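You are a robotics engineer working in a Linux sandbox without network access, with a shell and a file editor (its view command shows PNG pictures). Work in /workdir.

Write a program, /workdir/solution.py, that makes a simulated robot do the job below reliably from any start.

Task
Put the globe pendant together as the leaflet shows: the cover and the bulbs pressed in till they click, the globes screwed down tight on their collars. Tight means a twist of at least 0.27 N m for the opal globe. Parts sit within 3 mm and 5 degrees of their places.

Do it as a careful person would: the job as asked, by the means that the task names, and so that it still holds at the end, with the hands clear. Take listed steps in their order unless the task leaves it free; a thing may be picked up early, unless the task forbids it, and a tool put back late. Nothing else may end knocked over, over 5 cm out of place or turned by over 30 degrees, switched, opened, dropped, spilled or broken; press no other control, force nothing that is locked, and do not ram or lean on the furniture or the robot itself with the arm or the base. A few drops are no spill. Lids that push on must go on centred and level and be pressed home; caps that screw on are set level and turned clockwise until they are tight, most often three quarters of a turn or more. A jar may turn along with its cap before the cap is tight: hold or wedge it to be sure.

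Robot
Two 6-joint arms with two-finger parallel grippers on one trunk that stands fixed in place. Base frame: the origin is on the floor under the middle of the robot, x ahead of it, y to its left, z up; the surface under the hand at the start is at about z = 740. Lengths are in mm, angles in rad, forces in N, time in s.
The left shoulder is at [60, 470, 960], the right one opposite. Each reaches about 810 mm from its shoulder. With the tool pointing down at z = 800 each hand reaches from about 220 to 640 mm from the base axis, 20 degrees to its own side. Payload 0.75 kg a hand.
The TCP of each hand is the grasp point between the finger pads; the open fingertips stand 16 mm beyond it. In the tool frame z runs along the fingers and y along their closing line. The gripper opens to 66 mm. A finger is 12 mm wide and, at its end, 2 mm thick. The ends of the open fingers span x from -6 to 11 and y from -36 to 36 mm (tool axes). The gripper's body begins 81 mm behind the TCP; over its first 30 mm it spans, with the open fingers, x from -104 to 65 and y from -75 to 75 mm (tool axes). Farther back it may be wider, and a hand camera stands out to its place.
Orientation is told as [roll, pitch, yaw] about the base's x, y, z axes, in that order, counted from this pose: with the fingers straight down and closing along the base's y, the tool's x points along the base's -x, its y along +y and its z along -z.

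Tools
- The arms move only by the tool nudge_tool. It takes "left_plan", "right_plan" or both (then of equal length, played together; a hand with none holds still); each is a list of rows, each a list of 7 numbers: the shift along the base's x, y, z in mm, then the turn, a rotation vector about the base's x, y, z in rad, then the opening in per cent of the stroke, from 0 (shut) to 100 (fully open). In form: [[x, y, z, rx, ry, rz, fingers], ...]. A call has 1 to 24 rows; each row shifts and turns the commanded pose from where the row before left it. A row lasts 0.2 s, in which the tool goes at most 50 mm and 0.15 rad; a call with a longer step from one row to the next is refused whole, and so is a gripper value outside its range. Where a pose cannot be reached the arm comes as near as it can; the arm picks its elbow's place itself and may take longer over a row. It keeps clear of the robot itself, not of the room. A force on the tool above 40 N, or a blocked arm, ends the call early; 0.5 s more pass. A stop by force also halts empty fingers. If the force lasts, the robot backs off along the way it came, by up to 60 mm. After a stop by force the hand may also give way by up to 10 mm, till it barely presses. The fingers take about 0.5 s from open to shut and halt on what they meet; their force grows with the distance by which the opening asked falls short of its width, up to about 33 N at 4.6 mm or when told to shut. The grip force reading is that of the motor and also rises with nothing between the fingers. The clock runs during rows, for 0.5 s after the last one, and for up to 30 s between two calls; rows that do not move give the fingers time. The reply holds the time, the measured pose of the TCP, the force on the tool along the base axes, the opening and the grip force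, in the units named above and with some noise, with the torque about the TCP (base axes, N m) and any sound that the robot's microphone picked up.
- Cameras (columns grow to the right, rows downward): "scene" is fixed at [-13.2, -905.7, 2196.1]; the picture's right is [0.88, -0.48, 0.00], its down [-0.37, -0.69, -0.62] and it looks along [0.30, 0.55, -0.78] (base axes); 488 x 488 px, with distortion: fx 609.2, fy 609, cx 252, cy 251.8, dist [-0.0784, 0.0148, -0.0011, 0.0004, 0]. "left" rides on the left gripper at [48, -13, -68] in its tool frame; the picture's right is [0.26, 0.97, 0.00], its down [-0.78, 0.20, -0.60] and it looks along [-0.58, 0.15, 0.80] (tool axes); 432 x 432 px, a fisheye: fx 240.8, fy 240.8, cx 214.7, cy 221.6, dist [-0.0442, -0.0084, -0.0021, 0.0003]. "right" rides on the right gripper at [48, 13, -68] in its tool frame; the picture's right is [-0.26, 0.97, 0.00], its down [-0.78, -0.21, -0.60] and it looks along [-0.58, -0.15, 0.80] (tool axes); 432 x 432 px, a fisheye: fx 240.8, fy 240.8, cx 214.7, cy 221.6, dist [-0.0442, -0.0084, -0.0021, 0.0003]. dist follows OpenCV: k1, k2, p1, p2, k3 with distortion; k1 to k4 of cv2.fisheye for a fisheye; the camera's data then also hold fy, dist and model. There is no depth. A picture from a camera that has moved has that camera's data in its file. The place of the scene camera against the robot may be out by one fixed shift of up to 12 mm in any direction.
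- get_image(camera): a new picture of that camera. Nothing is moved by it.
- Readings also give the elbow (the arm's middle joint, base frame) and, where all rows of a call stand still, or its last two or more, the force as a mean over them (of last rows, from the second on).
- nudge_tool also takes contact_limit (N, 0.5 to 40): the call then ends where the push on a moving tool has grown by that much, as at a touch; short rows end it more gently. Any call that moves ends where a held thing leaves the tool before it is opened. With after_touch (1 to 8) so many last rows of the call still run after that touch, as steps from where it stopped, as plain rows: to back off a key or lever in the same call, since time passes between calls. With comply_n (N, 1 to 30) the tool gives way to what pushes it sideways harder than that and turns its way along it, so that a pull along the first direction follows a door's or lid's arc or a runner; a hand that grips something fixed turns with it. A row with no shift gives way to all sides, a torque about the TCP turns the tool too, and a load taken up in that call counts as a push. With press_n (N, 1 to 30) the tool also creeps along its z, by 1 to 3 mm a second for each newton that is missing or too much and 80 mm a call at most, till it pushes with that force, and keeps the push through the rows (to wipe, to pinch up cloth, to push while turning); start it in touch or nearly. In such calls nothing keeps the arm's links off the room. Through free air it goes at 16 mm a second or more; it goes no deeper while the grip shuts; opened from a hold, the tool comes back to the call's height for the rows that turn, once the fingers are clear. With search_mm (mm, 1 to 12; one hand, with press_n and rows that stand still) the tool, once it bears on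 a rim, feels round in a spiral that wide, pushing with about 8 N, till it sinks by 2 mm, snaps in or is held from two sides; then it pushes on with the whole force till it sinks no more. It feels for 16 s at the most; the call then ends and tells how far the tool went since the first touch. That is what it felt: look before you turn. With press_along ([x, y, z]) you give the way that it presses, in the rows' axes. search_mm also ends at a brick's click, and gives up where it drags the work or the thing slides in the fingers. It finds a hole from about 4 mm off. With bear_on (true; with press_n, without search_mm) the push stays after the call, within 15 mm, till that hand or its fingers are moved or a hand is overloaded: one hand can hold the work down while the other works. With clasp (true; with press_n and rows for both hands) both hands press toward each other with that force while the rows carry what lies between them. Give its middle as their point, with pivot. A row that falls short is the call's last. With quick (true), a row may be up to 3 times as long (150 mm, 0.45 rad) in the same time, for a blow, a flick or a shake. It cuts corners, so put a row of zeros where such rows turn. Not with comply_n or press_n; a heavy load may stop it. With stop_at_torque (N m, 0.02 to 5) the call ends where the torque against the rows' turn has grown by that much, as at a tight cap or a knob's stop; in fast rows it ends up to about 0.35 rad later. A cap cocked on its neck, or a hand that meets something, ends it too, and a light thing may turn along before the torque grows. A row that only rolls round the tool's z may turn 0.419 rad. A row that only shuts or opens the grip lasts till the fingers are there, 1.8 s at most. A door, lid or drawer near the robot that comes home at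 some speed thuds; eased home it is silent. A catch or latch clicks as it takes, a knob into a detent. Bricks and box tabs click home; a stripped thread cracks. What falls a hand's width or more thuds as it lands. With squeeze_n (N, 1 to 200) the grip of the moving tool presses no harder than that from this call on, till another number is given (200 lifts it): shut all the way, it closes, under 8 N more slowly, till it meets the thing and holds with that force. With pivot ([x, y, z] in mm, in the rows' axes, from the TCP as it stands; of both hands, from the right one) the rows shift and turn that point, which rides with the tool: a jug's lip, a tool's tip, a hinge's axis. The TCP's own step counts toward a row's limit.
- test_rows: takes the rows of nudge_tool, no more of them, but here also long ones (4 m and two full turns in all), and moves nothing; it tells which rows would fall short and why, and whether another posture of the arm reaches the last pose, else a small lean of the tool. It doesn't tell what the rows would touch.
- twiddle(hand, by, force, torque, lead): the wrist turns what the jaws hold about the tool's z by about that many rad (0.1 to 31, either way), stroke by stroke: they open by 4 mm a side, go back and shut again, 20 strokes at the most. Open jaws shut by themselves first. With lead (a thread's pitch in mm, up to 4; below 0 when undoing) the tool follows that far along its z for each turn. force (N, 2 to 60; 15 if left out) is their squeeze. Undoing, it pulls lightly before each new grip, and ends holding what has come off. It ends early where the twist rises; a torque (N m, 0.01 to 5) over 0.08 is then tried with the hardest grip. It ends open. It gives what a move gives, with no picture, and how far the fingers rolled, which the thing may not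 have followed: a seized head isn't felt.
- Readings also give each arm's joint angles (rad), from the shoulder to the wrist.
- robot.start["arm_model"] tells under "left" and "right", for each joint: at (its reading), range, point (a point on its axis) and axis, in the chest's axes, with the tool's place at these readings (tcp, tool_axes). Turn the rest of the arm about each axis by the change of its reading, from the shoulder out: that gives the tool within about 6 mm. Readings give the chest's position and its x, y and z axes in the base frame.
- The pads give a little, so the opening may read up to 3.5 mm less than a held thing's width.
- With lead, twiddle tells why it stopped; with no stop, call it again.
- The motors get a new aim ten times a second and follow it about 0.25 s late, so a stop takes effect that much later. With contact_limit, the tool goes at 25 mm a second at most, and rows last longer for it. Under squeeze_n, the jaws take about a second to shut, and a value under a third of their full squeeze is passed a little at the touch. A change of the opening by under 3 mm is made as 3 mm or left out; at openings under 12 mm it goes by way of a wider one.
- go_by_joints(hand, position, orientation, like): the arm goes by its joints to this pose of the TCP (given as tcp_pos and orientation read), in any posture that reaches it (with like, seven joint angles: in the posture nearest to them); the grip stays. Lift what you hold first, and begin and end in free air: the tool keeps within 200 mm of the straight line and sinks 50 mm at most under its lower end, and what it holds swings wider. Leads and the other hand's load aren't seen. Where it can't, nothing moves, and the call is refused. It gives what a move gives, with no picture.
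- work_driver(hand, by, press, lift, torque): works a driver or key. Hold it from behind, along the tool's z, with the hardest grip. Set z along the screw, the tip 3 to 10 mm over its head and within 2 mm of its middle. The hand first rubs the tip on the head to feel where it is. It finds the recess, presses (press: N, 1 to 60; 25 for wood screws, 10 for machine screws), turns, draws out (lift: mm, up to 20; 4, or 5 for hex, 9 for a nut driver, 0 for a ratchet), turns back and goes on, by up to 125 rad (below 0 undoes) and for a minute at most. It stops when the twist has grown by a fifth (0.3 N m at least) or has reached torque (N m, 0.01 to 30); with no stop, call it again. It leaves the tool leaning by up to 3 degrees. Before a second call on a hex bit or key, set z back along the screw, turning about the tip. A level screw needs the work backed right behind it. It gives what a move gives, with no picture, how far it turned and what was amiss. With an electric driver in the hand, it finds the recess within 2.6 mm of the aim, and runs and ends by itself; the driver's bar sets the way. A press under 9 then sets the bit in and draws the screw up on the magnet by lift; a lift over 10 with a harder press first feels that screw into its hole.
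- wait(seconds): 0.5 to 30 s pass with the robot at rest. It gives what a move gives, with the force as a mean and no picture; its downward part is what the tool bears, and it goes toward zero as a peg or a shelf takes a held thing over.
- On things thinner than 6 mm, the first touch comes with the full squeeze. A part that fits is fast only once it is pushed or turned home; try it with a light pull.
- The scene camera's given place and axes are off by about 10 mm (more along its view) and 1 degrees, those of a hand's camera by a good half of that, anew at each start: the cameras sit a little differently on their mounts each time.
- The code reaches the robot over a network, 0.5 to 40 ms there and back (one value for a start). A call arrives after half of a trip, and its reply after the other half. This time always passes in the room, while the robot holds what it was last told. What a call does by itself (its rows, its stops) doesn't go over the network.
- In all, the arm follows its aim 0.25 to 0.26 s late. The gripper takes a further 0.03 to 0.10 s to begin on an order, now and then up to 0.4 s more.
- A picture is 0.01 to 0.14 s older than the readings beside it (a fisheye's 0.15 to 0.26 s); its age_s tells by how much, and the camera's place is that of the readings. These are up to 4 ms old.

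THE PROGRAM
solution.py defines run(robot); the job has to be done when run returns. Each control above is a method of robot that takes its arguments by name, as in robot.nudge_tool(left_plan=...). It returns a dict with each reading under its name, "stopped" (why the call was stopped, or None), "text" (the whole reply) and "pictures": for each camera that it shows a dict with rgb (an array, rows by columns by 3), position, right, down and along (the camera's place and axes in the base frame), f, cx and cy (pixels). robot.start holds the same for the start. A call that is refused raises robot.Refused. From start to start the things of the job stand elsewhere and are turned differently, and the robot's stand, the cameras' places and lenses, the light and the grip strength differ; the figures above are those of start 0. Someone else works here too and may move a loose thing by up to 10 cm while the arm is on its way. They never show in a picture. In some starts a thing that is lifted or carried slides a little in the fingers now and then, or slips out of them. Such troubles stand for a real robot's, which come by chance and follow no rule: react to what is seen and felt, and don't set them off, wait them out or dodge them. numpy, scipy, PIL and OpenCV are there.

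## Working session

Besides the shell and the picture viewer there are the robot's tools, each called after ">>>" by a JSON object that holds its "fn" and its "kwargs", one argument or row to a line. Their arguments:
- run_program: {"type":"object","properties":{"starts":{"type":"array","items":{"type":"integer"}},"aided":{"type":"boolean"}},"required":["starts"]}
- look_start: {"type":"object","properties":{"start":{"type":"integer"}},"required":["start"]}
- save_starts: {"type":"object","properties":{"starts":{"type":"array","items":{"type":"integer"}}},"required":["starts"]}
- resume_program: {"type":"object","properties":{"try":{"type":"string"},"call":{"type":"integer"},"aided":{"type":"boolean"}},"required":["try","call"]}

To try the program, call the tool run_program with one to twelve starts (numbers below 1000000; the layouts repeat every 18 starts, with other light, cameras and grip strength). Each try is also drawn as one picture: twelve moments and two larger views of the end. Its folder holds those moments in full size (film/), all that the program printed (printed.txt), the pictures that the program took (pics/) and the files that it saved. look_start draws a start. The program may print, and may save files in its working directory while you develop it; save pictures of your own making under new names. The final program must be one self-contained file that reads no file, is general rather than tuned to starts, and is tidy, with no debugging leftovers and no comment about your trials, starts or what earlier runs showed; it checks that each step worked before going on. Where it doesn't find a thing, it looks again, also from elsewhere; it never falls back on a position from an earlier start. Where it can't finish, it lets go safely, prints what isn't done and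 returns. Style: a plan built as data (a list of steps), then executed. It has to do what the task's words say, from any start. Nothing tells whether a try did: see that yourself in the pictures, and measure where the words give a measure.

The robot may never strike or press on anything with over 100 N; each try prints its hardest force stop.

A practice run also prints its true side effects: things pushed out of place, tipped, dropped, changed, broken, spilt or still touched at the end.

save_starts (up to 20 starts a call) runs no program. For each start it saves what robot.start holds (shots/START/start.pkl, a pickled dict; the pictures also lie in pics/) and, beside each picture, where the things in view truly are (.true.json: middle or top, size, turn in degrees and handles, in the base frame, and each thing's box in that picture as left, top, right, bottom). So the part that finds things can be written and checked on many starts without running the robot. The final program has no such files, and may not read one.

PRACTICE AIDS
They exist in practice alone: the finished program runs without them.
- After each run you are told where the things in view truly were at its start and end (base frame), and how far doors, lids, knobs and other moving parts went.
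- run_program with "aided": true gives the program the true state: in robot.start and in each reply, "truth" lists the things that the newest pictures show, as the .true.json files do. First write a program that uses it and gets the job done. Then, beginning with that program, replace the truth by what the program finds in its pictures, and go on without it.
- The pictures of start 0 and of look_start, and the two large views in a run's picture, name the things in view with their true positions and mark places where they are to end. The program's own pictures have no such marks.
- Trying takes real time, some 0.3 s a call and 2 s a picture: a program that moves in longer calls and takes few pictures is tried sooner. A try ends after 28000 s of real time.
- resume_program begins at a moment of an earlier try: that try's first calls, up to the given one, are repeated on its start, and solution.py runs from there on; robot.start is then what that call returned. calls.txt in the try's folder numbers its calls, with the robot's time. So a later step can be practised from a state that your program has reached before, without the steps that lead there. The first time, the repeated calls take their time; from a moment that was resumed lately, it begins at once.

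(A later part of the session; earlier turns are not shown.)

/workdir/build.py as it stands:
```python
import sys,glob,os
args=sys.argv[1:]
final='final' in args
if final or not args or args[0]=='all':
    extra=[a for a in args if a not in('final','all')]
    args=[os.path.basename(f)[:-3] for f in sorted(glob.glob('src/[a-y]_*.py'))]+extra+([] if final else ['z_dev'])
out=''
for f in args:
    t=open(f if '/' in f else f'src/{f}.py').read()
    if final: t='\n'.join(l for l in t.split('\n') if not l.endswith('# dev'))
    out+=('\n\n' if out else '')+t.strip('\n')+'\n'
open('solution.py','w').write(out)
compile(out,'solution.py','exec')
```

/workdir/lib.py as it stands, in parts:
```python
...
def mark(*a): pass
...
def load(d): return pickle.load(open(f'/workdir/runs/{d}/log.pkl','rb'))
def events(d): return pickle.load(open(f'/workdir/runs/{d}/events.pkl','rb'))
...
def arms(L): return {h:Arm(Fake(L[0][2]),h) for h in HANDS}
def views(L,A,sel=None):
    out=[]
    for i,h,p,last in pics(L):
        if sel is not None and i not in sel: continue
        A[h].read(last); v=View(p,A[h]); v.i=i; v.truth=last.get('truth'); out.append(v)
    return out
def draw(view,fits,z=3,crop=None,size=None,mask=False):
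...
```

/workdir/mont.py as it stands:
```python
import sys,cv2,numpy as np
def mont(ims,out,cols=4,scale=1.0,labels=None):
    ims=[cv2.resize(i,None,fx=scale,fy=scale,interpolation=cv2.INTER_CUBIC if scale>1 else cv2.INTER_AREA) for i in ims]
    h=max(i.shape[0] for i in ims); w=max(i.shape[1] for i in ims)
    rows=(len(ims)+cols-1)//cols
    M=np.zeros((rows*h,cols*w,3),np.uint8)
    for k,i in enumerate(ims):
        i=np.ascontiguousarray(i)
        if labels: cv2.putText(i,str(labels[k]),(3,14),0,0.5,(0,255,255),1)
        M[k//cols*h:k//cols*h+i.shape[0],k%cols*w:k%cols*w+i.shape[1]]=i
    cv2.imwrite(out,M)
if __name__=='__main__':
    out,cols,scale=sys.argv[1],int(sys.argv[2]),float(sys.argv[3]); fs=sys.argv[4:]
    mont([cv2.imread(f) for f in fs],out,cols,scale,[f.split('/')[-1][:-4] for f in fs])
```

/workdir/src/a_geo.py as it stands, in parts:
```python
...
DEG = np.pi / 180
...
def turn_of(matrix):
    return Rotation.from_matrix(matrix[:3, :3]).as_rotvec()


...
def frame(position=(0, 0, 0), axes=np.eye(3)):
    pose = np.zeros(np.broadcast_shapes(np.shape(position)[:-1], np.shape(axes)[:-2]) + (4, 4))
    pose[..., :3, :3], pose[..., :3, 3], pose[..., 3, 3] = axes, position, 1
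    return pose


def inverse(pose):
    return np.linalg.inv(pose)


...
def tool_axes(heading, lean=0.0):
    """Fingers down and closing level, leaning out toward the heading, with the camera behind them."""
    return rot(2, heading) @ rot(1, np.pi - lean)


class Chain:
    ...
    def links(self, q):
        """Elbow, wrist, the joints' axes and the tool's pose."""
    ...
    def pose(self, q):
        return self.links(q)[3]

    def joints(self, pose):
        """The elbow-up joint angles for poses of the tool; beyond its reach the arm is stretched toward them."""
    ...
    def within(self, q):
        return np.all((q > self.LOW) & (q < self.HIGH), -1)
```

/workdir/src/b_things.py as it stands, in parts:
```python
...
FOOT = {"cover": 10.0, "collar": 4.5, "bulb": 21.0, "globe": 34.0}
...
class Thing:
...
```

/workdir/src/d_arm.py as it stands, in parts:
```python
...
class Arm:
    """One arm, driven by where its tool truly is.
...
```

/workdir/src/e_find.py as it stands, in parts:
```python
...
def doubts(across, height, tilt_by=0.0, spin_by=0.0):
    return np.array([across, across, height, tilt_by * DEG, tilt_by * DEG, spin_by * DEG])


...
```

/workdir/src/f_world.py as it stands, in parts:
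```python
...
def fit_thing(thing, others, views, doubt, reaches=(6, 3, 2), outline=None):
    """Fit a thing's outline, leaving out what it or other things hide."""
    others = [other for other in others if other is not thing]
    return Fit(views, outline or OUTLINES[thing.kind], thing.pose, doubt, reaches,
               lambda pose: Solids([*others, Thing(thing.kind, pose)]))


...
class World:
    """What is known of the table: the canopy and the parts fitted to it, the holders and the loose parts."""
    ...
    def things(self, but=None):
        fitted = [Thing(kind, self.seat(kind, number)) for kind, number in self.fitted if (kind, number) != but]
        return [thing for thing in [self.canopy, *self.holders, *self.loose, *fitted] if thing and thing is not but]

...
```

```bash
cd /workdir && cat > exp/s3.py <<'E'
def run(robot):
    a=Arm(robot,'right'); rng=np.random.default_rng(0); n=0; T0=a.pose; seen=set()
    while n<700:
        T=frame([rng.uniform(170,520),rng.uniform(-650,200),rng.choice([750,770,800,860,950])],tool_axes(rng.uniform(-2.5,3.5),rng.uniform(-50,60)*DEG))
        if n==0: T=frame([256,-82,755],tool_axes(-44*DEG,50*DEG))
        q=a.joints(T)
        if not a.chain.within(q): continue
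        P=a.chain.pose(np.linspace(a.q,q,5)); P[1:4,2,3]=np.maximum(P[1:4,2,3],950)
        r=robot.test_rows(right_plan=[[*(c-b)[:3,3],*turn_of(c@inverse(b)),100] for b,c in zip(P,P[1:])]); n+=1
        mark('t',T,q,r)
        if n<3: print(r)
E
python3 build.py all exp/s3.py
cat >> lib.py <<'E'
def replay(d,call=0):
    L=load(d); E=events(d); A=arms(L); ws=[e for e in E if e[0]=='world']; w=([e for e in ws if e[1]<=call] or ws[:1])[-1]
    for a,e in zip(A.values(),w[2]): a.errors=e
    W=World(); TH=[Thing(*t) for t in w[3]]; W.canopy=TH[0]; W.holders=[t for t in TH if 'holder' in t.kind]; W.fitted=list(w[5]) if len(w)>5 else []
    W.loose=[t for t in TH[:len(TH)-len(W.fitted)] if t.kind in FOOT]; W.bare=w[4]
    return L,E,A,W
E
cat > t2.py <<'E'
from lib import *
ims=[]
for s,c in ((3,75),(13,142),(13,147)):
    L,E,A,W=replay(f'010_start{s}'); v=views(L,A,[c-1,c])[0]; t=[t for t in W.loose if t.kind=='cover'][0]
    f=fit_thing(t,W.things(),[v],doubts(4,1,1,3),(20,10,5,3,2)); ims.append(draw(v,[f],3,30,400,True))
mont(ims,'v/a.png',3,1)
E
python3 t2.py
```

```text
(no output)
```

>>> {"fn": "run_program", "kwargs": {
  "starts": [13],
  "aided": true
}}

```text
start 13: the program ran to its end; ended at 10 s after 700 calls; force stops 0; side effects: none; picture: runs/011_start13/film.png
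truly, at the start (base frame, mm): pendant canopy middle [528.0, 39.0, 803.0], turned -90.0 degrees; brass collar middle [400.0, -66.0, 744.0], turned -157.0 degrees; brass collar middle [628.0, 57.0, 744.0], turned 13.0 degrees; brass collar middle [343.0, 280.0, 744.0], turned 170.0 degrees; brass collar middle [299.0, -179.0, 744.0], turned -54.0 degrees; terminal cover middle [254.0, -85.0, 750.0], turned -134.0 degrees; capsule bulb middle [620.0, -131.0, 761.0], turned -117.0 degrees; opal globe middle [620.0, 452.0, 772.0], turned -43.0 degrees; capsule bulb middle [544.0, -276.0, 761.0], turned 15.0 degrees; opal globe middle [365.0, 430.0, 772.0], turned 156.0 degrees; capsule bulb middle [380.0, -332.0, 761.0], turned -27.0 degrees; opal globe middle [354.0, 282.0, 781.0], turned -166.0 degrees; opal globe middle [618.0, 326.0, 772.0], turned -175.0 degrees; globe holder middle [495.0, 360.0, 752.0], turned -90.0 degrees; bulb holder middle [490.0, -270.0, 750.0], turned -90.0 degrees
truly, at the end (base frame, mm): pendant canopy middle [528.0, 39.0, 803.0], turned -90.0 degrees; brass collar middle [400.0, -66.0, 744.0], turned -157.0 degrees; brass collar middle [628.0, 57.0, 744.0], turned 13.0 degrees; brass collar middle [343.0, 280.0, 744.0], turned 170.0 degrees; brass collar middle [299.0, -179.0, 744.0], turned -54.0 degrees; terminal cover middle [254.0, -85.0, 750.0], turned -134.0 degrees; capsule bulb middle [620.0, -131.0, 761.0], turned -117.0 degrees; opal globe middle [620.0, 452.0, 772.0], turned -43.0 degrees; capsule bulb middle [544.0, -276.0, 761.0], turned 15.0 degrees; opal globe middle [365.0, 430.0, 772.0], turned 156.0 degrees; capsule bulb middle [380.0, -332.0, 761.0], turned -27.0 degrees; opal globe middle [354.0, 282.0, 781.0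], turned -166.0 degrees; opal globe middle [618.0, 326.0, 772.0], turned -175.0 degrees; globe holder middle [495.0, 360.0, 752.0], turned -90.0 degrees; bulb holder middle [490.0, -270.0, 750.0], turned -90.0 degrees
yaw': -90.0, 'tilt': 0, 'foot_top_z': [740.0, 764.0]}, {'name': 'bulb holder', 'centre': [490.0, -270.0, 750.0], 'size': [180.0, 50.0, 20.0], 'yaw': -90.0, 'tilt': 0, 'foot_top_z': [740.0, 760.0]}], 'pictures': {}}
{'stopped': None, 'text': 'every row is in reach', 'every row is in reach': '', 'truth': [{'name': 'pendant canopy', 'centre': [528.0, 39.0, 803.0], 'size': [380.0, 100.0, 127.0], 'yaw': -90.0, 'tilt': 0, 'foot_top_z': [740.0, 867.0]}, {'name': 'brass collar', 'centre': [400.0, -66.0, 744.0], 'size': [42.0, 40.0, 9.0], 'yaw': -157.0, 'tilt': 0, 'foot_top_z': [740.0, 749.0]}, {'name': 'brass collar', 'centre': [628.0, 57.0, 744.0], 'size': [42.0, 40.0, 9.0], 'yaw': 13.0, 'tilt': 0, 'foot_top_z': [740.0, 749.0]}, {'name': 'brass collar', 'centre': [343.0, 280.0, 744.0], 'size': [42.0, 40.0, 9.0], 'yaw': 170.0, 'tilt': 0, 'foot_top_z': [740.0, 749.0]}, {'name': 'brass collar', 'centre': [299.0, -179.0, 744.0], 'size': [42.0, 40.0, 9.0], 'yaw': -54.0, 'tilt': 0, 'foot_top_z': [740.0, 749.0]}, {'name': 'terminal cover', 'centre': [254.0, -85.0, 750.0], 'size': [46.0, 36.0, 20.0], 'yaw': -134.0, 'tilt': 0, 'foot_top_z': [740.0, 760.0]}, {'name': 'capsule bulb', 'centre': [620.0, -131.0, 761.0], 'size': [15.0, 15.0, 42.0], 'yaw': -117.0, 'tilt': 0, 'foot_top_z': [740.0, 782.0]}, {'name': 'opal globe', 'centre': [620.0, 452.0, 772.0], 'size': [60.0, 60.0, 64.0], 'yaw': -43.0, 'tilt': 0, 'foot_top_z': [740.0, 804.0]}, {'name': 'capsule bulb', 'centre': [544.0, -276.0, 761.0], 'size': [15.0, 15.0, 42.0], 'yaw': 15.0, 'tilt': 0, 'foot_top_z': [740.0, 782.0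]}, {'name': 'opal globe', 'centre': [365.0, 430.0, 772.0], 'size': [60.0, 60.0, 64.0], 'yaw': 156.0, 'tilt': 0, 'foot_top_z': [740.0, 804.0]}, {'name': 'capsule bulb', 'centre': [380.0, -332.0, 761.0], 'size': [15.0, 15.0, 42.0], 'yaw': -27.0, 'tilt': 0, 'foot_top_z': [740.0, 782.0]}, {'name': 'opal globe', 'centre': [354.0, 282.0, 781.0], 'size': [60.0, 60.0, 64.0], 'yaw': -166.0, 'tilt': 0, 'foot_top_z': [749.0, 813.0]}, {'name': 'opal globe', 'centre': [618.0, 326.0, 772.0], 'size': [60.0, 60.0, 64.0], 'yaw': -175.0, 'tilt': 0, 'foot_top_z': [740.0, 804.0]}, {'name': 'globe holder', 'centre': [495.0, 360.0, 752.0], 'size': [170.0, 170.0, 24.0], 'yaw': -90.0, 'tilt': 0, 'foot_top_z': [740.0, 764.0]}, {'name': 'bulb holder', 'centre': [490.0, -270.0, 750.0], 'size': [180.0, 50.0, 20.0], 'yaw': -90.0, 'tilt': 0, 'foot_top_z': [740.0, 760.0]}], 'pictures': {}}
real 124 s, cpu 1 s, 700 calls, 0 pics (0 s)
```

View /workdir/v/a.png

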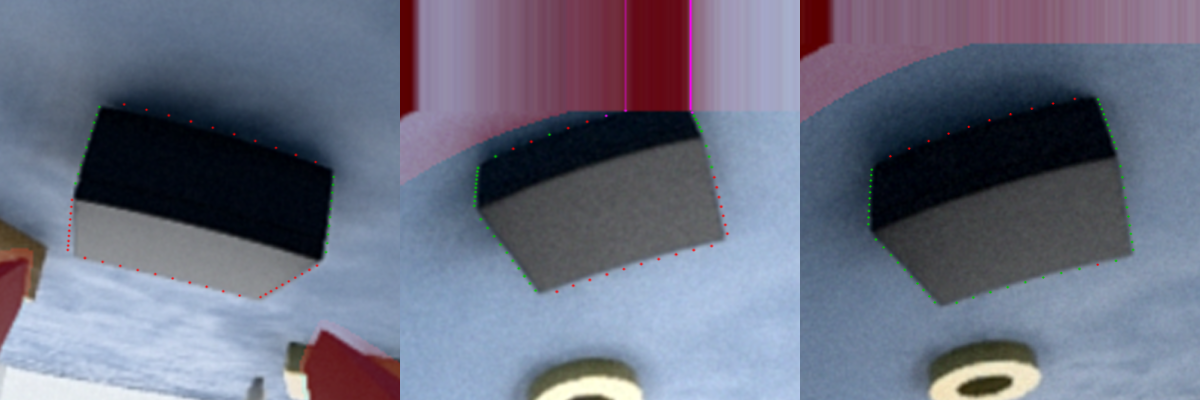

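```bash
cd /workdir && cat > t2.py <<'E'
from lib import *
E=events('011_start13'); L=load('011_start13'); a=arms(L)['right']; ok=[]
for k,(_,i,T,q,r) in enumerate(E):
    e,w,_,_=a.chain.links(q)
    if 'every row' not in r['text']: print(k,T[:3,3],'w',w,'e',e,r['text'][:110].replace('\n','|'))
    else: ok.append(w)
print(len(ok),E[0][4]['text'],E[0][3]); print(sorted(np.round(ok).tolist(),key=lambda w:np.hypot(w[0],w[1]))[:8])
E
python3 t2.py | tail -32 | cut -c1-260; ls runs/010_start13/film
```

```text
474 [186.9 -17.9 800. ] w [174.1  -8.3 999.1] e [ 114.3 -250.4 1165.9] right hand would fall short: row 4 (row 4: the arm would meet the robot's body; short by 46.0 mm and 0.192 rad
526 [ 206.  -235.3  770. ] w [ 163.6 -247.3  964.8] e [ 112.6 -357.  1239.3] right hand would fall short: row 4 (row 4: the arm would meet the robot's body; short by 28.0 mm and 0.14 rad;
533 [ 249.2 -446.1  800. ] w [ 233.7 -540.3  975.4] e [ 133.7 -499.8 1255.3] right hand would fall short: row 4 (row 4: the arm would meet the robot's body; short by 5.0 mm and 0.017 rad;
540 [270.  56. 950.] w [ 270.8   51.5 1149.7] e [ 159.2 -224.5 1113.1] right hand would fall short: row 4 (row 4: the arm would meet the other arm; short by 16.0 mm and 0.14 rad; no
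542 [ 250.3 -510.4  800. ] w [ 212.8 -374.1  941.2] e [ 170.  -400.9 1236.9] right hand would fall short: row 4 (row 4: the arm would meet the robot's body; short by 22.0 mm and 0.07 rad;
554 [ 172.1 -472.4  860. ] w [ 247.2 -531.6 1035.3] e [  64.8 -471.6 1265.8] right hand would fall short: row 4 (row 4: the arm would meet the robot's body; short by 40.0 mm and 0.07 rad;
559 [187.5 -44.7 770. ] w [ 187.1 -108.6  959.2] e [ 125.2 -284.5 1194.3] right hand would fall short: row 4 (row 4: the arm would meet the robot's body; short by 76.0 mm and 0.157 rad
564 [214.5 -10.  800. ] w [153.8  97.  957.4] e [ 107.5 -183.  1054.5] right hand would fall short: row 4 (row 4: the arm would meet the robot's body; short by 33.0 mm and 0.07 rad;
572 [ 240.6 -110.3  800. ] w [126.4 -31.2 943.5] e [  95.  -239.1 1157.5] right hand would fall short: row 4 (row 4: the arm would meet the robot's body; short by 18.0 mm and 0.017 rad
575 [ 180.3 -419.   800. ] w [ 167.6 -440.3  998.2] e [  34.9 -476.9 1264.7] right hand would fall short: row 4 (row 4: the arm would meet the robot's body; short by 58.0 mm and 0.07 rad;
581 [219.   15.4 750. ] w [153.   -8.8 937. ] e [ 109.1 -226.6 1138.6] right hand would fall short: row 4 (row 4: the arm would meet the robot's body; short by 41.0 mm and 0.192 rad
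586 [346.7  40.7 770. ] w [343.9  44.7 969.7] e [ 202.8 -211.  1038. ] right hand would fall short: row 3 (row 3: the arm would meet the other arm; short by 3.0 mm and 0.035 rad; an
605 [ 170.4 -479.1  770. ] w [ 238.4 -541.6  947.1] e [ 175.5 -516.4 1239.4] right hand would fall short: row 4 (row 4: the arm would meet the robot's body; short by 79.0 mm and 0.105 rad
609 [ 218.4 -572.9  800. ] w [ 232.5 -518.6  991.7] e [ 107.1 -483.3 1261.9] right hand would fall short: row 4 (row 4: the arm would meet the robot's body; short by 19.0 mm and 0.035 rad
633 [ 187.3 -637.5  770. ] w [ 200.1 -602.9  966.3] e [ 129.9 -536.3 1250.3] right hand would fall short: row 4 (row 4: the arm would meet the robot's body; short by 58.0 mm and 0.105 rad
636 [197.3  71.7 800. ] w [155.5 -29.  967.4] e [ 107.9 -248.9 1165.8] right hand would fall short: row 4 (row 4: the arm would meet the robot's body; short by 36.0 mm and 0.244 rad
650 [ 194.2 -377.5  800. ] w [ 210.6 -405.   997.2] e [  85.7 -458.9 1264.6] right hand would fall short: row 4 (row 4: the arm would meet the robot's body; short by 53.0 mm and 0.087 rad
652 [ 170.3 -568.7  770. ] w [ 167.8 -586.6  968.9] e [ 110.3 -524.5 1256.7] right hand would fall short: row 4 (row 4: the arm would meet the robot's body; short by 81.0 mm and 0.122 rad
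656 [ 203.3 -184.2  750. ] w [ 275.3 -135.2  929.7] e [ 179.4 -284.3 1171.7] right hand would fall short: row 4 (row 4: the arm would meet the robot's body; short by 50.0 mm and 0.035 rad
657 [312.7 186.9 950. ] w [ 329.9   38.5 1082.5] e [ 189.3 -226.4 1092.1] right hand would fall short: row 3, 4 (row 3: the arm would meet the other arm; short by 32.0 mm and 0.209 rad
661 [ 219.3 -372.9  800. ] w [ 199.5 -471.8  972.4] e [ 116.4 -470.7 1260.6] right hand would fall short: row 4 (row 4: the arm would meet the robot's body; short by 25.0 mm and 0.052 rad
666 [ 170.5 -256.4  800. ] w [ 169.2 -218.4  996.1] e [ 103.1 -370.6 1246. ] right hand would fall short: row 4 (row 4: the arm would meet the robot's body; short by 52.0 mm and 0.122 rad
675 [246.9 178.  800. ] w [250.5  85.5 976.9] e [ 155.5 -191.4 1042.6] right hand would fall short: row 3, 4 (row 3: the arm would meet the other arm; short by 39.0 mm and 0.227 rad
677 [247.2 120.8 770. ] w [112.   81.  911.6] e [  87.3 -180.8 1055.9] right hand would fall short: row 4 (row 4: the arm would meet the robot's body; short by 63.0 mm and 0.297 rad
684 [ 190.1 -257.8  800. ] w [ 294.7 -335.8  951.3] e [ 190.6 -395.3 1226.3] right hand would fall short: row 4 (row 4: the arm would meet the robot's body; short by 49.0 mm and 0.087 rad
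689 [ 183.2 -206.7  770. ] w [ 134.5 -174.5  961. ] e [  98.5 -317.5 1222.3] right hand would fall short: row 4 (row 4: the arm would meet the robot's body; short by 81.0 mm and 0.297 rad
691 [ 234.7 -237.3  770. ] w [ 178.7 -261.1  960.2] e [ 122.9 -359.4 1238.1] right hand would fall short: row 4 (row 4: the arm would meet the robot's body; short by 14.0 mm and 0.017 rad
692 [ 194.4 -275.9  770. ] w [ 189.9 -340.   959.1] e [ 132.7 -397.2 1248. ] right hand would fall short: row 4 (row 4: the arm would meet the robot's body; short by 87.0 mm and 0.175 rad
694 [ 191.3 -115.6  800. ] w [ 279.  -143.4  977.3] e [ 166.4 -311.3 1198.9] right hand would fall short: row 4 (row 4: the arm would meet the robot's body; short by 42.0 mm and 0.175 rad
696 [177.5 -25.  800. ] w [ 95.5  24.6 975.2] e [  77.6 -224.5 1141.5] right hand would fall short: row 4 (row 4: the arm would meet the robot's body; short by 47.0 mm and 0.209 rad
601 right hand would fall short: row 4 (row 4: the arm would meet the robot's body; short by 55.0 mm and 0.07 rad; no clear posture reaches the last pose from here; it does with the tool turned by [0.087, 0.436, -0.279] rad about the base axes) [ 1.4  1.   1.4
[[40.0, -40.0, 1089.0], [53.0, -69.0, 1003.0], [83.0, 31.0, 1128.0], [43.0, -92.0, 982.0], [112.0, 13.0, 961.0], [64.0, -136.0, 961.0], [111.0, -103.0, 976.0], [101.0, 115.0, 993.0]]
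00_0s.png
01_40s.png
02_67s.png
03_135s.png
04_170s.png
05_235s.png
06_295s.png
07_410s.png
08_506s.png
09_705s.png
10_825s.png
11_939s.png
```

```bash
cd /workdir; ls; ls src; wc -l src/*; cat build.py; cat ed.py
```

```text
build.py
cal.pkl
ed.py
exp
fr.py
lib.py
mont.py
mounts.pkl
o1
o2
obs.pkl
par.sh
pics
runs
shots
solution.py
src
src_old
start0
t.py
t1.py
t10.py
t11.py
t12.py
t2.py
t3.py
t4.py
t5.py
t6.py
t7.py
t8.py
t9.py
tp.py
truth.pkl
v
a_geo.py
b_things.py
c_view.py
d_arm.py
e_find.py
f_world.py
g_close.py
h_plan.py
i_bench.py
j_job.py
z_dev.py
  169 src/a_geo.py
  231 src/b_things.py
  154 src/c_view.py
  156 src/d_arm.py
  130 src/e_find.py
  183 src/f_world.py
   68 src/g_close.py
  278 src/h_plan.py
  204 src/i_bench.py
  280 src/j_job.py
   63 src/z_dev.py
 1916 total
import sys,glob,os
args=sys.argv[1:]
final='final' in args
if final or not args or args[0]=='all':
    extra=[a for a in args if a not in('final','all')]
    args=[os.path.basename(f)[:-3] for f in sorted(glob.glob('src/[a-y]_*.py'))]+extra+([] if final else ['z_dev'])
out=''
for f in args:
    t=open(f if '/' in f else f'src/{f}.py').read()
    if final: t='\n'.join(l for l in t.split('\n') if not l.endswith('# dev'))
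    out+=('\n\n' if out else '')+t.strip('\n')+'\n'
open('solution.py','w').write(out)
compile(out,'solution.py','exec')
def sub(p,*pairs):
    p=p if '/' in p else [f for f in __import__('glob').glob(f'/workdir/src/{p}_*.py')][0]
    t=open(p).read()
    for a,b in zip(pairs[::2],pairs[1::2]):
        if isinstance(a,tuple):
            i=t.index(a[0]); j=t.index(a[1],i) if a[1] else len(t); t=t[:i]+b+t[j:]
        else:
            assert a in t,(p,a); t=t.replace(a,b)
    open(p,'w').write(t)
```

```bash
cd /workdir; cat src/a_geo.py src/b_things.py src/c_view.py
```

```text
"""Puts the globe pendant together: the cover, then four collars, four bulbs and four globes.

The hand cameras first survey the table and calibrate both arms. Each step of PLAN then fetches a part, by way of
a free place on the table if it has to be stood up or passed to the other hand, fits it and checks the result.
Lengths are in mm and angles in rad; a pose is a 4 x 4 matrix.
"""
from collections import namedtuple
from copy import copy
from dataclasses import dataclass
from functools import cache
from itertools import product

import cv2
import numpy as np
from scipy.optimize import least_squares, lsq_linear
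from scipy.spatial.transform import Rotation

HANDS = ("left", "right")
SIDE = {"left": 1.0, "right": -1.0}
UP = np.array([0.0, 0.0, 1.0])
DEG = np.pi / 180


class Setback(Exception):
    """Something did not work; the table is looked at anew before the step is tried again."""


# ---------------------------------------------------------------------------------------------------- geometry

def norm(v):
    return np.linalg.norm(v, axis=-1)


def unit(v):
    return np.asarray(v, float) / np.maximum(norm(v), 1e-12)[..., None]


def wrap(angle, period=2 * np.pi):
    return (angle + period / 2) % period - period / 2


def ramp(x, low, high):
    return np.clip((x - low) / (high - low), 0, 1)


def bearing(v):
    return np.arctan2(v[1], v[0])


def turn(vector):
    return cv2.Rodrigues(np.array(vector, float))[0]


def turn_of(matrix):
    return Rotation.from_matrix(matrix[:3, :3]).as_rotvec()


def rot(axis, angle):
    """Turns about the x (0), y (1) or z (2) axis, for one angle or an array of them."""
    m = np.zeros(np.shape(angle) + (3, 3))
    i, j = (axis + 1) % 3, (axis + 2) % 3
    m[..., axis, axis] = 1
    m[..., i, i] = m[..., j, j] = np.cos(angle)
    m[..., j, i], m[..., i, j] = np.sin(angle), -np.sin(angle)
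    return m


def frame(position=(0, 0, 0), axes=np.eye(3)):
    pose = np.zeros(np.broadcast_shapes(np.shape(position)[:-1], np.shape(axes)[:-2]) + (4, 4))
    pose[..., :3, :3], pose[..., :3, 3], pose[..., 3, 3] = axes, position, 1
    return pose


def inverse(pose):
    return np.linalg.inv(pose)


def apply(pose, points):
    points = np.asarray(points, float)
    moved = np.atleast_2d(points) @ np.swapaxes(pose[..., :3, :3], -1, -2) + pose[..., None, :3, 3]
    return moved if points.ndim > 1 else moved[..., 0, :]


def shifted(pose, by):
    return frame(pose[..., :3, 3] + by, pose[..., :3, :3])


def varied(pose, change):
    """A pose shifted by the first three numbers and turned about its own origin by the last three."""
    return frame(pose[:3, 3] + change[:3], turn(change[3:6]) @ pose[:3, :3])


def pinned(place, axes, point):
    """The pose with these axes whose own point lies at the place."""
    return frame(place - axes @ np.asarray(point, float), axes)


def between(a, b, share):
    return varied(a, share * np.r_[(b - a)[:3, 3], turn_of(b @ inverse(a))])


def apart(a, b):
    """The way between two poses in mm, counting a turn as the shift that takes as long."""
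    return max(norm((b - a)[:3, 3]), 310 * norm(turn_of(b @ inverse(a))))


def tilt(pose):
    return np.arccos(np.clip(pose[2, 2], -1, 1))


def swing(start, end):
    """The least turn that takes one direction into another."""
    return turn(unit(np.cross(start, end)) * np.arccos(np.clip(start @ end, -1, 1)))


def square_to(axis):
    """Two unit vectors that make a right-handed set with the axis."""
    u = unit(np.cross(axis, [1.0, 0, 0] if abs(axis[0]) < 0.9 else [0, 1.0, 0]))
    return u, np.cross(axis, u)


def axes_along(axis):
    return np.column_stack([*square_to(axis), axis])


def tool_axes(heading, lean=0.0):
    """Fingers down and closing level, leaning out toward the heading, with the camera behind them."""
    return rot(2, heading) @ rot(1, np.pi - lean)


class Chain:
    """The six joints of one arm: waist, shoulder, elbow, forearm roll, wrist bend, wrist roll."""
    UPPER, KINK, FORE, HAND = 305.85, 0.19595, 300.0, 199.74
    TOOL = np.array([[0.0, 0, 1], [0, 1, 0], [-1, 0, 0]])
    LOW = np.array([-2.4, -1.7, 0.3, -2.3, 0.2, -2.85])
    HIGH = np.array([2.4, 1.217, 3.0, 2.3, 1.95, 2.85])

    def __init__(self, shoulder):
        self.shoulder = np.array(shoulder, float)

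    def links(self, q):
        """Elbow, wrist, the joints' axes and the tool's pose."""
        q = np.moveaxis(q, -1, 0)
        waist = rot(2, q[0])
        elbow = self.shoulder + self.UPPER * (waist @ rot(1, q[1] + self.KINK))[..., 2]
        fore = waist @ rot(1, q[1] + q[2] - np.pi / 2) @ rot(0, q[3])
        wrist = elbow + self.FORE * fore[..., 0]
        hand = fore @ rot(1, q[4]) @ rot(0, q[5])
        axes = np.stack([waist[..., 2], waist[..., 1], waist[..., 1], fore[..., 0], fore[..., 1], hand[..., 0]], -2)
        return elbow, wrist, axes, frame(wrist + self.HAND * hand[..., 0], hand @ self.TOOL)

    def pose(self, q):
        return self.links(q)[3]

    def joints(self, pose):
        """The elbow-up joint angles for poses of the tool; beyond its reach the arm is stretched toward them."""
        d = pose[..., :3, 3] - self.HAND * pose[..., :3, 2] - self.shoulder
        a, b = self.UPPER, self.FORE
        span = np.clip(norm(d), 100, a + b - 0.3)
        slope = np.arctan2(norm(d[..., :2]), d[..., 2])
        upper = slope - np.arccos((a * a + span * span - b * b) / (2 * a * span))
        fore = slope + np.arccos((b * b + span * span - a * a) / (2 * b * span))
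        waist = np.arctan2(d[..., 1], d[..., 0])
        m = rot(1, np.pi / 2 - fore) @ rot(2, -waist) @ pose[..., :3, :3] @ self.TOOL.T
        return np.stack([waist, upper - self.KINK, fore - upper + self.KINK, np.arctan2(m[..., 1, 0], -m[..., 2, 0]),
                         np.arccos(np.clip(m[..., 0, 0], -1, 1)), np.arctan2(m[..., 0, 1], m[..., 0, 2])], -1)

    def within(self, q):
        return np.all((q > self.LOW) & (q < self.HIGH), -1)
# ------------------------------------------------------------------------------------------- shapes of things

TABLE = 740.0
SOCKETS = np.array([[-150.0, 0, 92], [150, 0, 92], [-60, 0, 127], [60, 0, 127]])
CHIPS = (2.6, 7.6, 12.6)


def block(length, width, low, high):
    return [0, 0, (low + high) / 2, length / 2, width / 2, (high - low) / 2, 0, 0]


def drum(radius, low, high, x=0, y=0):
    return [x, y, (low + high) / 2, 0, 0, (high - low) / 2, radius, 0]


def ball(radius):
    return [0, 0, 0, 0, 0, 0, 0, radius]


SOLIDS = {
    "canopy": [block(380, 100, 0, 16), block(38, 28, 16, 30)]
    + [solid for x, _, z in SOCKETS
       for solid in (drum(4.5, 16, z - 39, x), drum(14.5, z - 39, z - 17, x), drum(10.3, z - 17, z, x))],
    "globe holder": [block(170, 170, 0, 14)] + [drum(7, 14, 24, x, y) for x, y in product((-45, 45), repeat=2)],
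    "bulb holder": [block(180, 50, 0, 20)],
    "cover": [block(46, 36, -10, 10)],
    "collar": [drum(21, -4.5, 4.5)],
    "bulb": [block(11, 4, -21, -13), drum(7.5, -13, 21)],
    "globe": [ball(30), drum(15, -34, -24)],
}
FOOT = {"cover": 10.0, "collar": 4.5, "bulb": 21.0, "globe": 34.0}
WIDTHS = {"cover": (46, 36, 20), "collar": (42,), "bulb": (15,), "globe": (60,)}


@dataclass(eq=False)
class Thing:
    kind: str
    pose: np.ndarray
    sure: float = 1.0
    inspected: bool = False
    parkings: int = 0

    @property
    def place(self):
        return self.pose[:3, 3]

    @property
    def axis(self):
        return self.pose[:3, 2]


class Solids:
    """The room that some things take up."""

    def __init__(self, things):
        self.sizes = np.array([solid[3:] for t in things for solid in SOLIDS[t.kind]], np.float32).reshape(-1, 5)
        self.frames = np.array([inverse(t.pose @ frame(solid[:3])) for t in things for solid in SOLIDS[t.kind]],
                               np.float32).reshape(-1, 4, 4)

    def gaps(self, points, chosen=slice(None)):
        sizes, frames = self.sizes[chosen].T[..., None], self.frames[chosen]
        x, y, z = np.abs(np.swapaxes(frames[:, :3, :3] @ np.float32(points.T) + frames[:, :3, 3:], 0, 1)) - sizes[:3]
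        side = np.hypot(np.maximum(x, 0), np.maximum(y, 0)) + np.minimum(np.maximum(x, y), 0) - sizes[3]
        return np.hypot(np.maximum(side, 0), np.maximum(z, 0)) + np.minimum(np.maximum(side, z), 0) - sizes[4]

    def gap(self, points, most=70.0):
        """How far each point is from the nearest solid; below zero inside one."""
        flat = np.reshape(points, (-1, 3))
        middle = (flat.min(0) + flat.max(0)) / 2
        near = self.gaps(middle[None])[:, 0] < norm(flat - middle).max() + most
        return self.gaps(flat, near).min(0, initial=most).reshape(np.shape(points)[:-1])

    def hides(self, points, eye, margin=-0.25):
        way, gone, hidden = unit(eye - points), np.full(len(points), 2.0), np.zeros(len(points), bool)
        for _ in range(12):
            gap = self.gap(points + way * np.minimum(gone, norm(eye - points))[:, None], 25)
            hidden |= gap < margin
            gone += np.maximum(gap, 0) + 2.5
        return hidden


# An outline is a list of (curve, material) pairs: seen from the eye, the material lies on the curve's left.

def arc(centre, u, v, radius, first=0.0, last=2 * np.pi, count=12):
    angles = first + (last - first) * (np.arange(count)[:, None] + 0.5) / count
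    return centre + radius * (np.cos(angles) * u + np.sin(angles) * v)


def line(a, b, count=8):
    return np.linspace(a, b, count + 2)[1:-1]


def facing(eye):
    """Level unit vectors: the one toward the eye and the one that it sees pointing right."""
    u = unit(eye * [1, 1, 0])
    return u, np.cross(UP, u)


def flanks(eye, radius, low, high, material, count=6, centre=np.zeros(3)):
    u, v = facing(eye - centre)
    near = min(radius / norm((eye - centre)[:2]), 1)
    right, left = (centre + radius * (near * u + side * np.sqrt(1 - near * near) * v) for side in (1, -1))
    return [(line(right + low * UP, right + high * UP, count), material),
            (line(left + high * UP, left + low * UP, count), material)]


def oblong(centre, length, width, material, counts=(10, 8)):
    corners = centre + np.array([[-1, -1, 0], [1, -1, 0], [1, 1, 0], [-1, 1, 0]]) * [length / 2, width / 2, 0]
    return [(line(corners[k], corners[(k + 1) % 4], counts[k % 2]), material) for k in range(4)]


def box_outline(eye, solid, material, count):
    centre, half, curves = np.array(solid[:3]), np.array(solid[3:6]), []
    faces = [(normal, normal @ (eye - centre - normal * half) > 0) for normal in (*np.eye(3), *-np.eye(3))]
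    for (front, front_seen), (back, back_seen) in product(faces, faces):
        if front_seen and not back_seen and front @ back == 0:
            middle, along = centre + (front + back) * half, np.cross(front, back) * half
            curves.append((line(middle - along, middle + along, count), material))
    return curves


def drum_outline(eye, radius, low, high, material, counts):
    """The two flanks, the bottom and the top."""
    top = (1.7, 4.58) if eye[2] > high else (1.44, -1.44)
    bottom = (-1.44, 1.44) if eye[2] > low else (4.58, 1.7)
    return flanks(eye, radius, low, high, material, counts[0]) + [
        (arc(z * UP, *facing(eye), radius, *span, counts[1]), material) for z, span in ((low, bottom), (high, top))]


def rim(eye, centre, radii, count):
    """The edge of a ball, which may be flattened, from its right over its top."""
    eye = (eye - centre) / radii
    toward, right, sine = unit(eye), facing(eye)[1], min(1 / norm(eye), 0.99)
    return centre + radii * arc(sine * toward, right, np.cross(toward, right), np.sqrt(1 - sine ** 2), count=count)


def canopy_outline(eye):
    curves = oblong(16 * UP, 380, 100, "shine", (40, 12)) + oblong(30 * UP, 38, 28, "white")
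    for top in SOCKETS:
        u, v = facing(eye - top)
        curves += flanks(eye, 10.3, -14, -1, "white", 8, top) + flanks(eye, 14.5, -39, -17, "brass", 10, top)
        curves += oblong(top, 13, 5.8, "dark", (5, 2))
        curves += [(arc(top, u, v, 9.6, 2.2, 4.2, 8), "white"), (arc(top - 17 * UP, u, v, 10.3, -1, 1, 8), "white")]
    return curves


def collar_outline(eye):
    u, v = facing(eye)
    return [(arc(4.5 * UP, u, v, 21, count=48), "shine"), (arc(4.5 * UP, u, -v, 11.1, count=28), "shine")]


def bulb_outline(eye):
    return drum_outline(eye, 7.5, -13, 17, "pale", (14, 10))[:3] + [(rim(eye, 17 * UP, (7.5, 7.5, 4), 24)[:12], "pale")]


def globe_outline(eye):
    return [(rim(eye, 0, 30, 60), "white")]


def chips_outline(eye):
    """A bulb with the edge of its white band and those of its chips that face the eye."""
    curves = bulb_outline(eye) + [(arc(-1 * UP, *facing(eye), 7.5, -1.1, 1.1, 10), "warm")]
    for out, z in product(rot(2, np.arange(4) * np.pi / 2)[:, 0], CHIPS):
        if out @ unit(eye - 7.7 * out) > 0.35:
            chip = frame(7.7 * out + z * UP, np.column_stack([np.cross(UP, out), UP, out]))
            curves += [(apply(chip, curve), material) for curve, material in oblong(0, 3.5, 3.5, "warm", (2, 2))[1::2]]
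    return curves


def beside_globe(points, eye):
    """Which points a globe at the origin does not hide."""
    rays = unit(eye - points)
    return norm(points - rays * np.minimum(np.sum(points * rays, 1), 0)[:, None]) > 30.5


def neck_outline(eye):
    """A globe with as much of its neck as shows."""
    neck = [curve[beside_globe(curve, eye)] for curve, _ in drum_outline(eye, 15, -34.6, -26.3, "", (6, 24))[:3]]
    return globe_outline(eye) + [(curve, "warm") for curve in neck if len(curve) > 1]


OUTLINES = {
    "canopy": canopy_outline,
    "globe holder": lambda eye: oblong(14 * UP, 170, 170, "shine", (20, 20)),
    "bulb holder": lambda eye: oblong(20 * UP, 180, 50, "shine", (20, 8)),
    "cover": lambda eye: box_outline(eye, SOLIDS["cover"][0], "dark", 10),
    "collar": collar_outline,
    "bulb": bulb_outline,
    "globe": globe_outline,
}
DETAILS = OUTLINES | {"bulb": chips_outline, "globe": neck_outline}

# Sections through a finger in the tool's axes: z, least and most x, inner and outer y from the pad.
FINGER = np.array([[-78, -24, 20, 9, 28], [-53, -27, 23, 6.5, 29], [-42, -23, 25.5, 6, 29], [-32, -19, 21, 5, 25],
                   [-23, -16, 18, 3.5, 19], [15.7, -2, 9.5, 0, 2]])


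def finger_section(z, width, side, count=2):
    low, high, inner, outer = (np.interp(z, FINGER[:, 0], column) for column in FINGER.T[1:])
    return [[x, side * (width / 2 + y), z] for x in np.linspace(low, high, count) for y in (inner, outer)]


def fingers_outline(eye, width):
    curves = []
    for side in (1, -1):
        edges = [([8.1, 1.5, 15.7], [15.9, 18.6, -23.1], 16)]
        if side * eye[1] < width / 2 - 10:
            edges += [([-25.5, 6.7, -52.4], [-1.5, -0.07, 14.8], 24), ([-1.5, -0.07, 14.8], [9.1, 0.1, 15.2], 4)]
        curves += [(((line(*edge) + [0, width / 2, 0]) * [1, side, 1])[::-side], "dark") for edge in edges]
    return curves


@cache
def hand_balls(width):
    """Balls (x, y, z, radius) that stand for the fingers, the rail, the camera, the motor's housing and the wrist."""
    fingers = [[*point, 0] for z in (15.7, 10, 4, -3, -12, -23, -32, -42, -53, -66) for side in (1, -1)
               for point in finger_section(z, width, side, 3 if z > -20 else 4)]
    rail = [[x, y, -91, 13] for x in (-24, -1, 22) for y in np.linspace(-65, 65, 8)]
    camera = [[53, y, -76, 15] for y in (-13, 13)]
    housing = [[x, y, z, 17] for x in (-105, -80, -55) for y in (-10, 10) for z in (-110, -122)]
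    return np.array(fingers + rail + camera + housing + [[0, 0, z, 38] for z in (-125, -160, -200)])


@cache
def part_balls(kind):
    """Balls that stand for a carried part."""
    return np.array({
        "cover": [[x, y, z, 5] for x, y, z in product((-19, -6, 6, 19), (-14, 0, 14), (-5, 5))],
        "collar": [[*point, 4.5] for radius in (6, 16.5) for point in arc(0, *square_to(UP), radius)],
        "bulb": [[0, 0, z, 7.5] for z in (-13.5, -4.5, 4.5, 13.5)],
        "globe": [[0, 0, 0, 30], *([*point, 5] for point in arc(-29 * UP, *square_to(UP), 11, count=8))]}[kind], float)
# ---------------------------------------------------------------------------------------------------- pictures

def table_colour(picture):
    rgb = cv2.GaussianBlur(np.float32(picture["rgb"]), (0, 0), 1.5).reshape(-1, 3)
    rgb = rgb[rgb.mean(1) > 70]
    blue = rgb[:, 2] / (rgb[:, 0] + 1)
    return np.median(rgb[blue >= np.percentile(blue, 60)], 0)


class View:
    """A hand camera's picture, its lens and pose, and maps of how well each pixel fits each material."""

    def __init__(self, picture, arm):
        self.arm, self.q, self.width = arm, arm.q, arm.width
        self.focal = np.array([picture["f"], picture["fy"]])
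        self.middle = np.array([picture["cx"], picture["cy"]])
        self.bend = np.r_[picture["dist"][::-1], 1]
        self.rgb = picture["rgb"]  # dev
        rgb = np.float32(picture["rgb"])
        ratio = np.log((cv2.GaussianBlur(rgb, (0, 0), 0.6) + 8) / (arm.table_colour + 8))
        warm, light = ratio[..., 0] - ratio[..., 2], ratio.mean(2)
        lit = ramp(light, -1.2, -0.8)
        self.colour = rgb / arm.table_colour.mean()
        self.maps = {
            "table": ramp(warm, 0.18, 0.08) * lit,
            "thing": ramp(warm, 0.08, 0.28) * lit,
            "white": ramp(warm, 0.08, 0.22) * ramp(warm, 0.62, 0.46) * ramp(light, -0.9, -0.5),
            "brass": ramp(warm, 0.3, 0.55) * lit,
            "pale": 0.7 * light - 2.5 * np.abs(warm - 0.5),
            "dark": ramp(light, -0.3, -1.3),
            "shine": light + 0.6 * warm,
            "warm": 1.5 * warm,
            "plain": ramp(np.abs(warm - 0.3), 0.28, 0.08),
        }
        rows, columns = np.indices(warm.shape)
        self.lens = np.float32(np.hypot(columns - self.middle[0], rows - self.middle[1]) < 0.95 * self.focal[0])
        self.locate()

    @property
    def eye(self):
        return self.pose[:3, 3]

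    def altered(self, **changes):
        other = copy(self)
        vars(other).update(changes)
        return other

    def locate(self):
        """Take the camera's pose from what is now known of the arm, and blank out the fingers."""
        mount = self.arm.mount()
        self.pose = self.arm.pose_at(self.q) @ mount
        clear = np.uint8(self.lens)
        levels = np.linspace(15.7, -78, 20)
        for side, pair in product((1, -1), zip(levels, levels[1:])):
            corners = self.project([p for z in pair for p in finger_section(z, self.width, side, 5)], mount)
            cv2.fillConvexPoly(clear, cv2.convexHull(np.int32(np.round(corners))), 0)
        self.clear = np.float32(cv2.erode(clear, np.ones((3, 3), np.uint8), borderValue=0))

    def spread(self, angle):
        """How far from the picture's middle, in focal lengths, a ray at this angle lands."""
        return angle * np.polyval(self.bend, angle * angle)

    def project(self, points, pose=None):
        pose = self.pose if pose is None else pose
        p = (np.asarray(points, float) - pose[:3, 3]) @ pose[:3, :3]
        off = np.maximum(np.hypot(p[..., 0], p[..., 1]), 1e-9)
        angle = np.minimum(np.arctan2(off, p[..., 2]), 1.6)
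        return self.middle + self.focal * p[..., :2] * (self.spread(angle) / off)[..., None]

    def at_height(self, pixel, z):
        p = (pixel - self.middle) / self.focal
        angles = np.linspace(0, 1.5, 300)
        angle = np.interp(norm(p), self.spread(angles), angles)
        ray = self.pose[:3, :3] @ np.r_[unit(p) * np.sin(angle), np.cos(angle)]
        return self.eye + ray * (z - self.eye[2]) / min(ray[2], -1e-3)

    @staticmethod
    def sample(image, pixels):
        p = np.float32(pixels)
        flat = p.reshape(-1, p.shape[-2] if p.ndim > 1 else 1, 2)
        return cv2.remap(image, flat, None, cv2.INTER_LINEAR).reshape(p.shape[:-1] + image.shape[2:])

    def shows(self, material, points):
        return self.sample(self.maps[material], self.project(points))

    def sees(self, points):
        return self.sample(self.clear, self.project(points)) > 0.99


class Fit:
    """The pose of an outline, fitted to the edges in pictures along with how far bright edges spill over.

    doubt is how far the pose may be from the guess (three shifts, three turns), reaches how many pixels wide each
    round looks for edges. seen is the share of the outline that is in view, support the share of that on an edge.
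    """
    STEP = 0.5

    def __init__(self, views, outline, guess, doubt, reaches=(6, 3, 2), solids=None):
        self.outline, self.solids, self.pose = outline, solids, guess
        self.views = views  # dev
        leash, change = np.maximum(np.r_[doubt, 0.25], 1e-5) ** -2.0, np.zeros(7)
        for reach in reaches:
            self.marks = []  # dev
            rows = [self.search(view, reach) for view in views]
            miss, slopes, strength, shown = (np.concatenate(column) for column in zip(*rows))
            change[6] = 0
            for width in np.geomspace(reach, max(0.6, reach / 4), 6):
                weight = strength / (1 + (miss / width) ** 2) ** 2
                firmness = slopes.T @ (slopes * weight[:, None]) + np.diag(leash)
                step = -np.linalg.solve(firmness, slopes.T @ (weight * miss) + leash * change)
                change, miss = change + step, miss + slopes @ step
            self.pose = varied(guess, change)
        self.place = self.pose[:3, 3]
        self.hits = int(np.sum((np.abs(miss) < 1.0) & (strength > 0.25)))
        self.seen = float(shown.mean())
        self.support = self.hits / max(shown.sum(), 1)
        self.sure = self.hits / (shown.sum() + 25)
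        self.equations = np.column_stack([slopes[:, 6], slopes[:, :6], miss - change[6] * slopes[:, 6]])
        self.equations *= np.sqrt(weight)[:, None]
        self.state, self.miss, self.firmness, self.bloom = shown * 1 + ((np.abs(miss) < 1.0) & (strength > 0.25)), miss, firmness, change[6]  # dev

    def search(self, view, reach):
        """For each point of the outline: how far it is off its edge, how that varies with the pose, the edge's
        strength, and whether it is in view."""
        curves = self.outline(apply(inverse(self.pose), view.eye))
        points = apply(self.pose, np.concatenate([curve for curve, _ in curves]))
        onward = np.concatenate([np.gradient(curve, axis=0) for curve, _ in curves]) @ self.pose[:3, :3].T
        materials = np.repeat([material for _, material in curves], [len(curve) for curve, _ in curves])
        pixels = view.project(points)
        self.marks.append(pixels)  # dev
        normals = unit((view.project(points + 0.01 * onward) - pixels)[:, ::-1] * [-1, 1])
        motions = np.array([*(np.broadcast_to(e, points.shape) for e in np.eye(3)),
                            *(np.cross(e, points - self.pose[:3, 3]) for e in np.eye(3))])
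        slopes = np.column_stack([*np.sum((view.project(points + 1e-4 * motions) - pixels) * normals, 2) / 1e-4,
                                  np.where(materials == "dark", -1, 1)])
        offsets = np.arange(-reach - 2.5, reach + 2.51, self.STEP)
        grid = pixels[:, None] + offsets[:, None] * normals[:, None]
        colour, clear = view.sample(view.colour, grid) ** 2.2, view.sample(view.clear, grid) > 0.99
        inside = np.zeros(grid.shape[:2])
        for material in set(materials):
            inside[materials == material] = view.sample(view.maps[material], grid[materials == material])
        edge = norm(colour[:, 5:-3] - colour[:, 3:-5]) + 0.5 * norm(colour[:, 6:-2] - colour[:, 2:-6])
        contrast = edge / 2.2 / (colour[:, 4:-4].mean(2) + 0.01) ** 0.55
        proper = ramp(inside[:, :-8] - inside[:, 8:], 0.0, 0.35) * clear[:, :-8] * clear[:, 8:]
        score = (np.sqrt(contrast) * proper * np.exp(-0.5 * (offsets[4:-4] / (1.2 * reach)) ** 2))[:, 1:-1]
        score *= (edge[:, 1:-1] >= edge[:, :-2]) & (edge[:, 1:-1] > edge[:, 2:])
        n, k = np.arange(len(points)), score.argmax(1) + 1
        before, peak, after = edge[n, k - 1], edge[n, k], edge[n, k + 1]
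        fine = np.clip(0.5 * (after - before) / np.maximum(2 * peak - before - after, 1e-6), -0.5, 0.5)
        shown = clear[:, len(offsets) // 2 - 4] & clear[:, len(offsets) // 2 + 4]
        if self.solids and shown.any():
            shown[shown] = ~self.solids(self.pose).hides(points[shown], view.eye)
        strength = ramp(contrast[n, k], 0.04, 0.25) * proper[n, k] * (score[n, k - 1] > 0) * shown
        return -(offsets[k + 4] + fine * self.STEP), slopes, strength, shown
```

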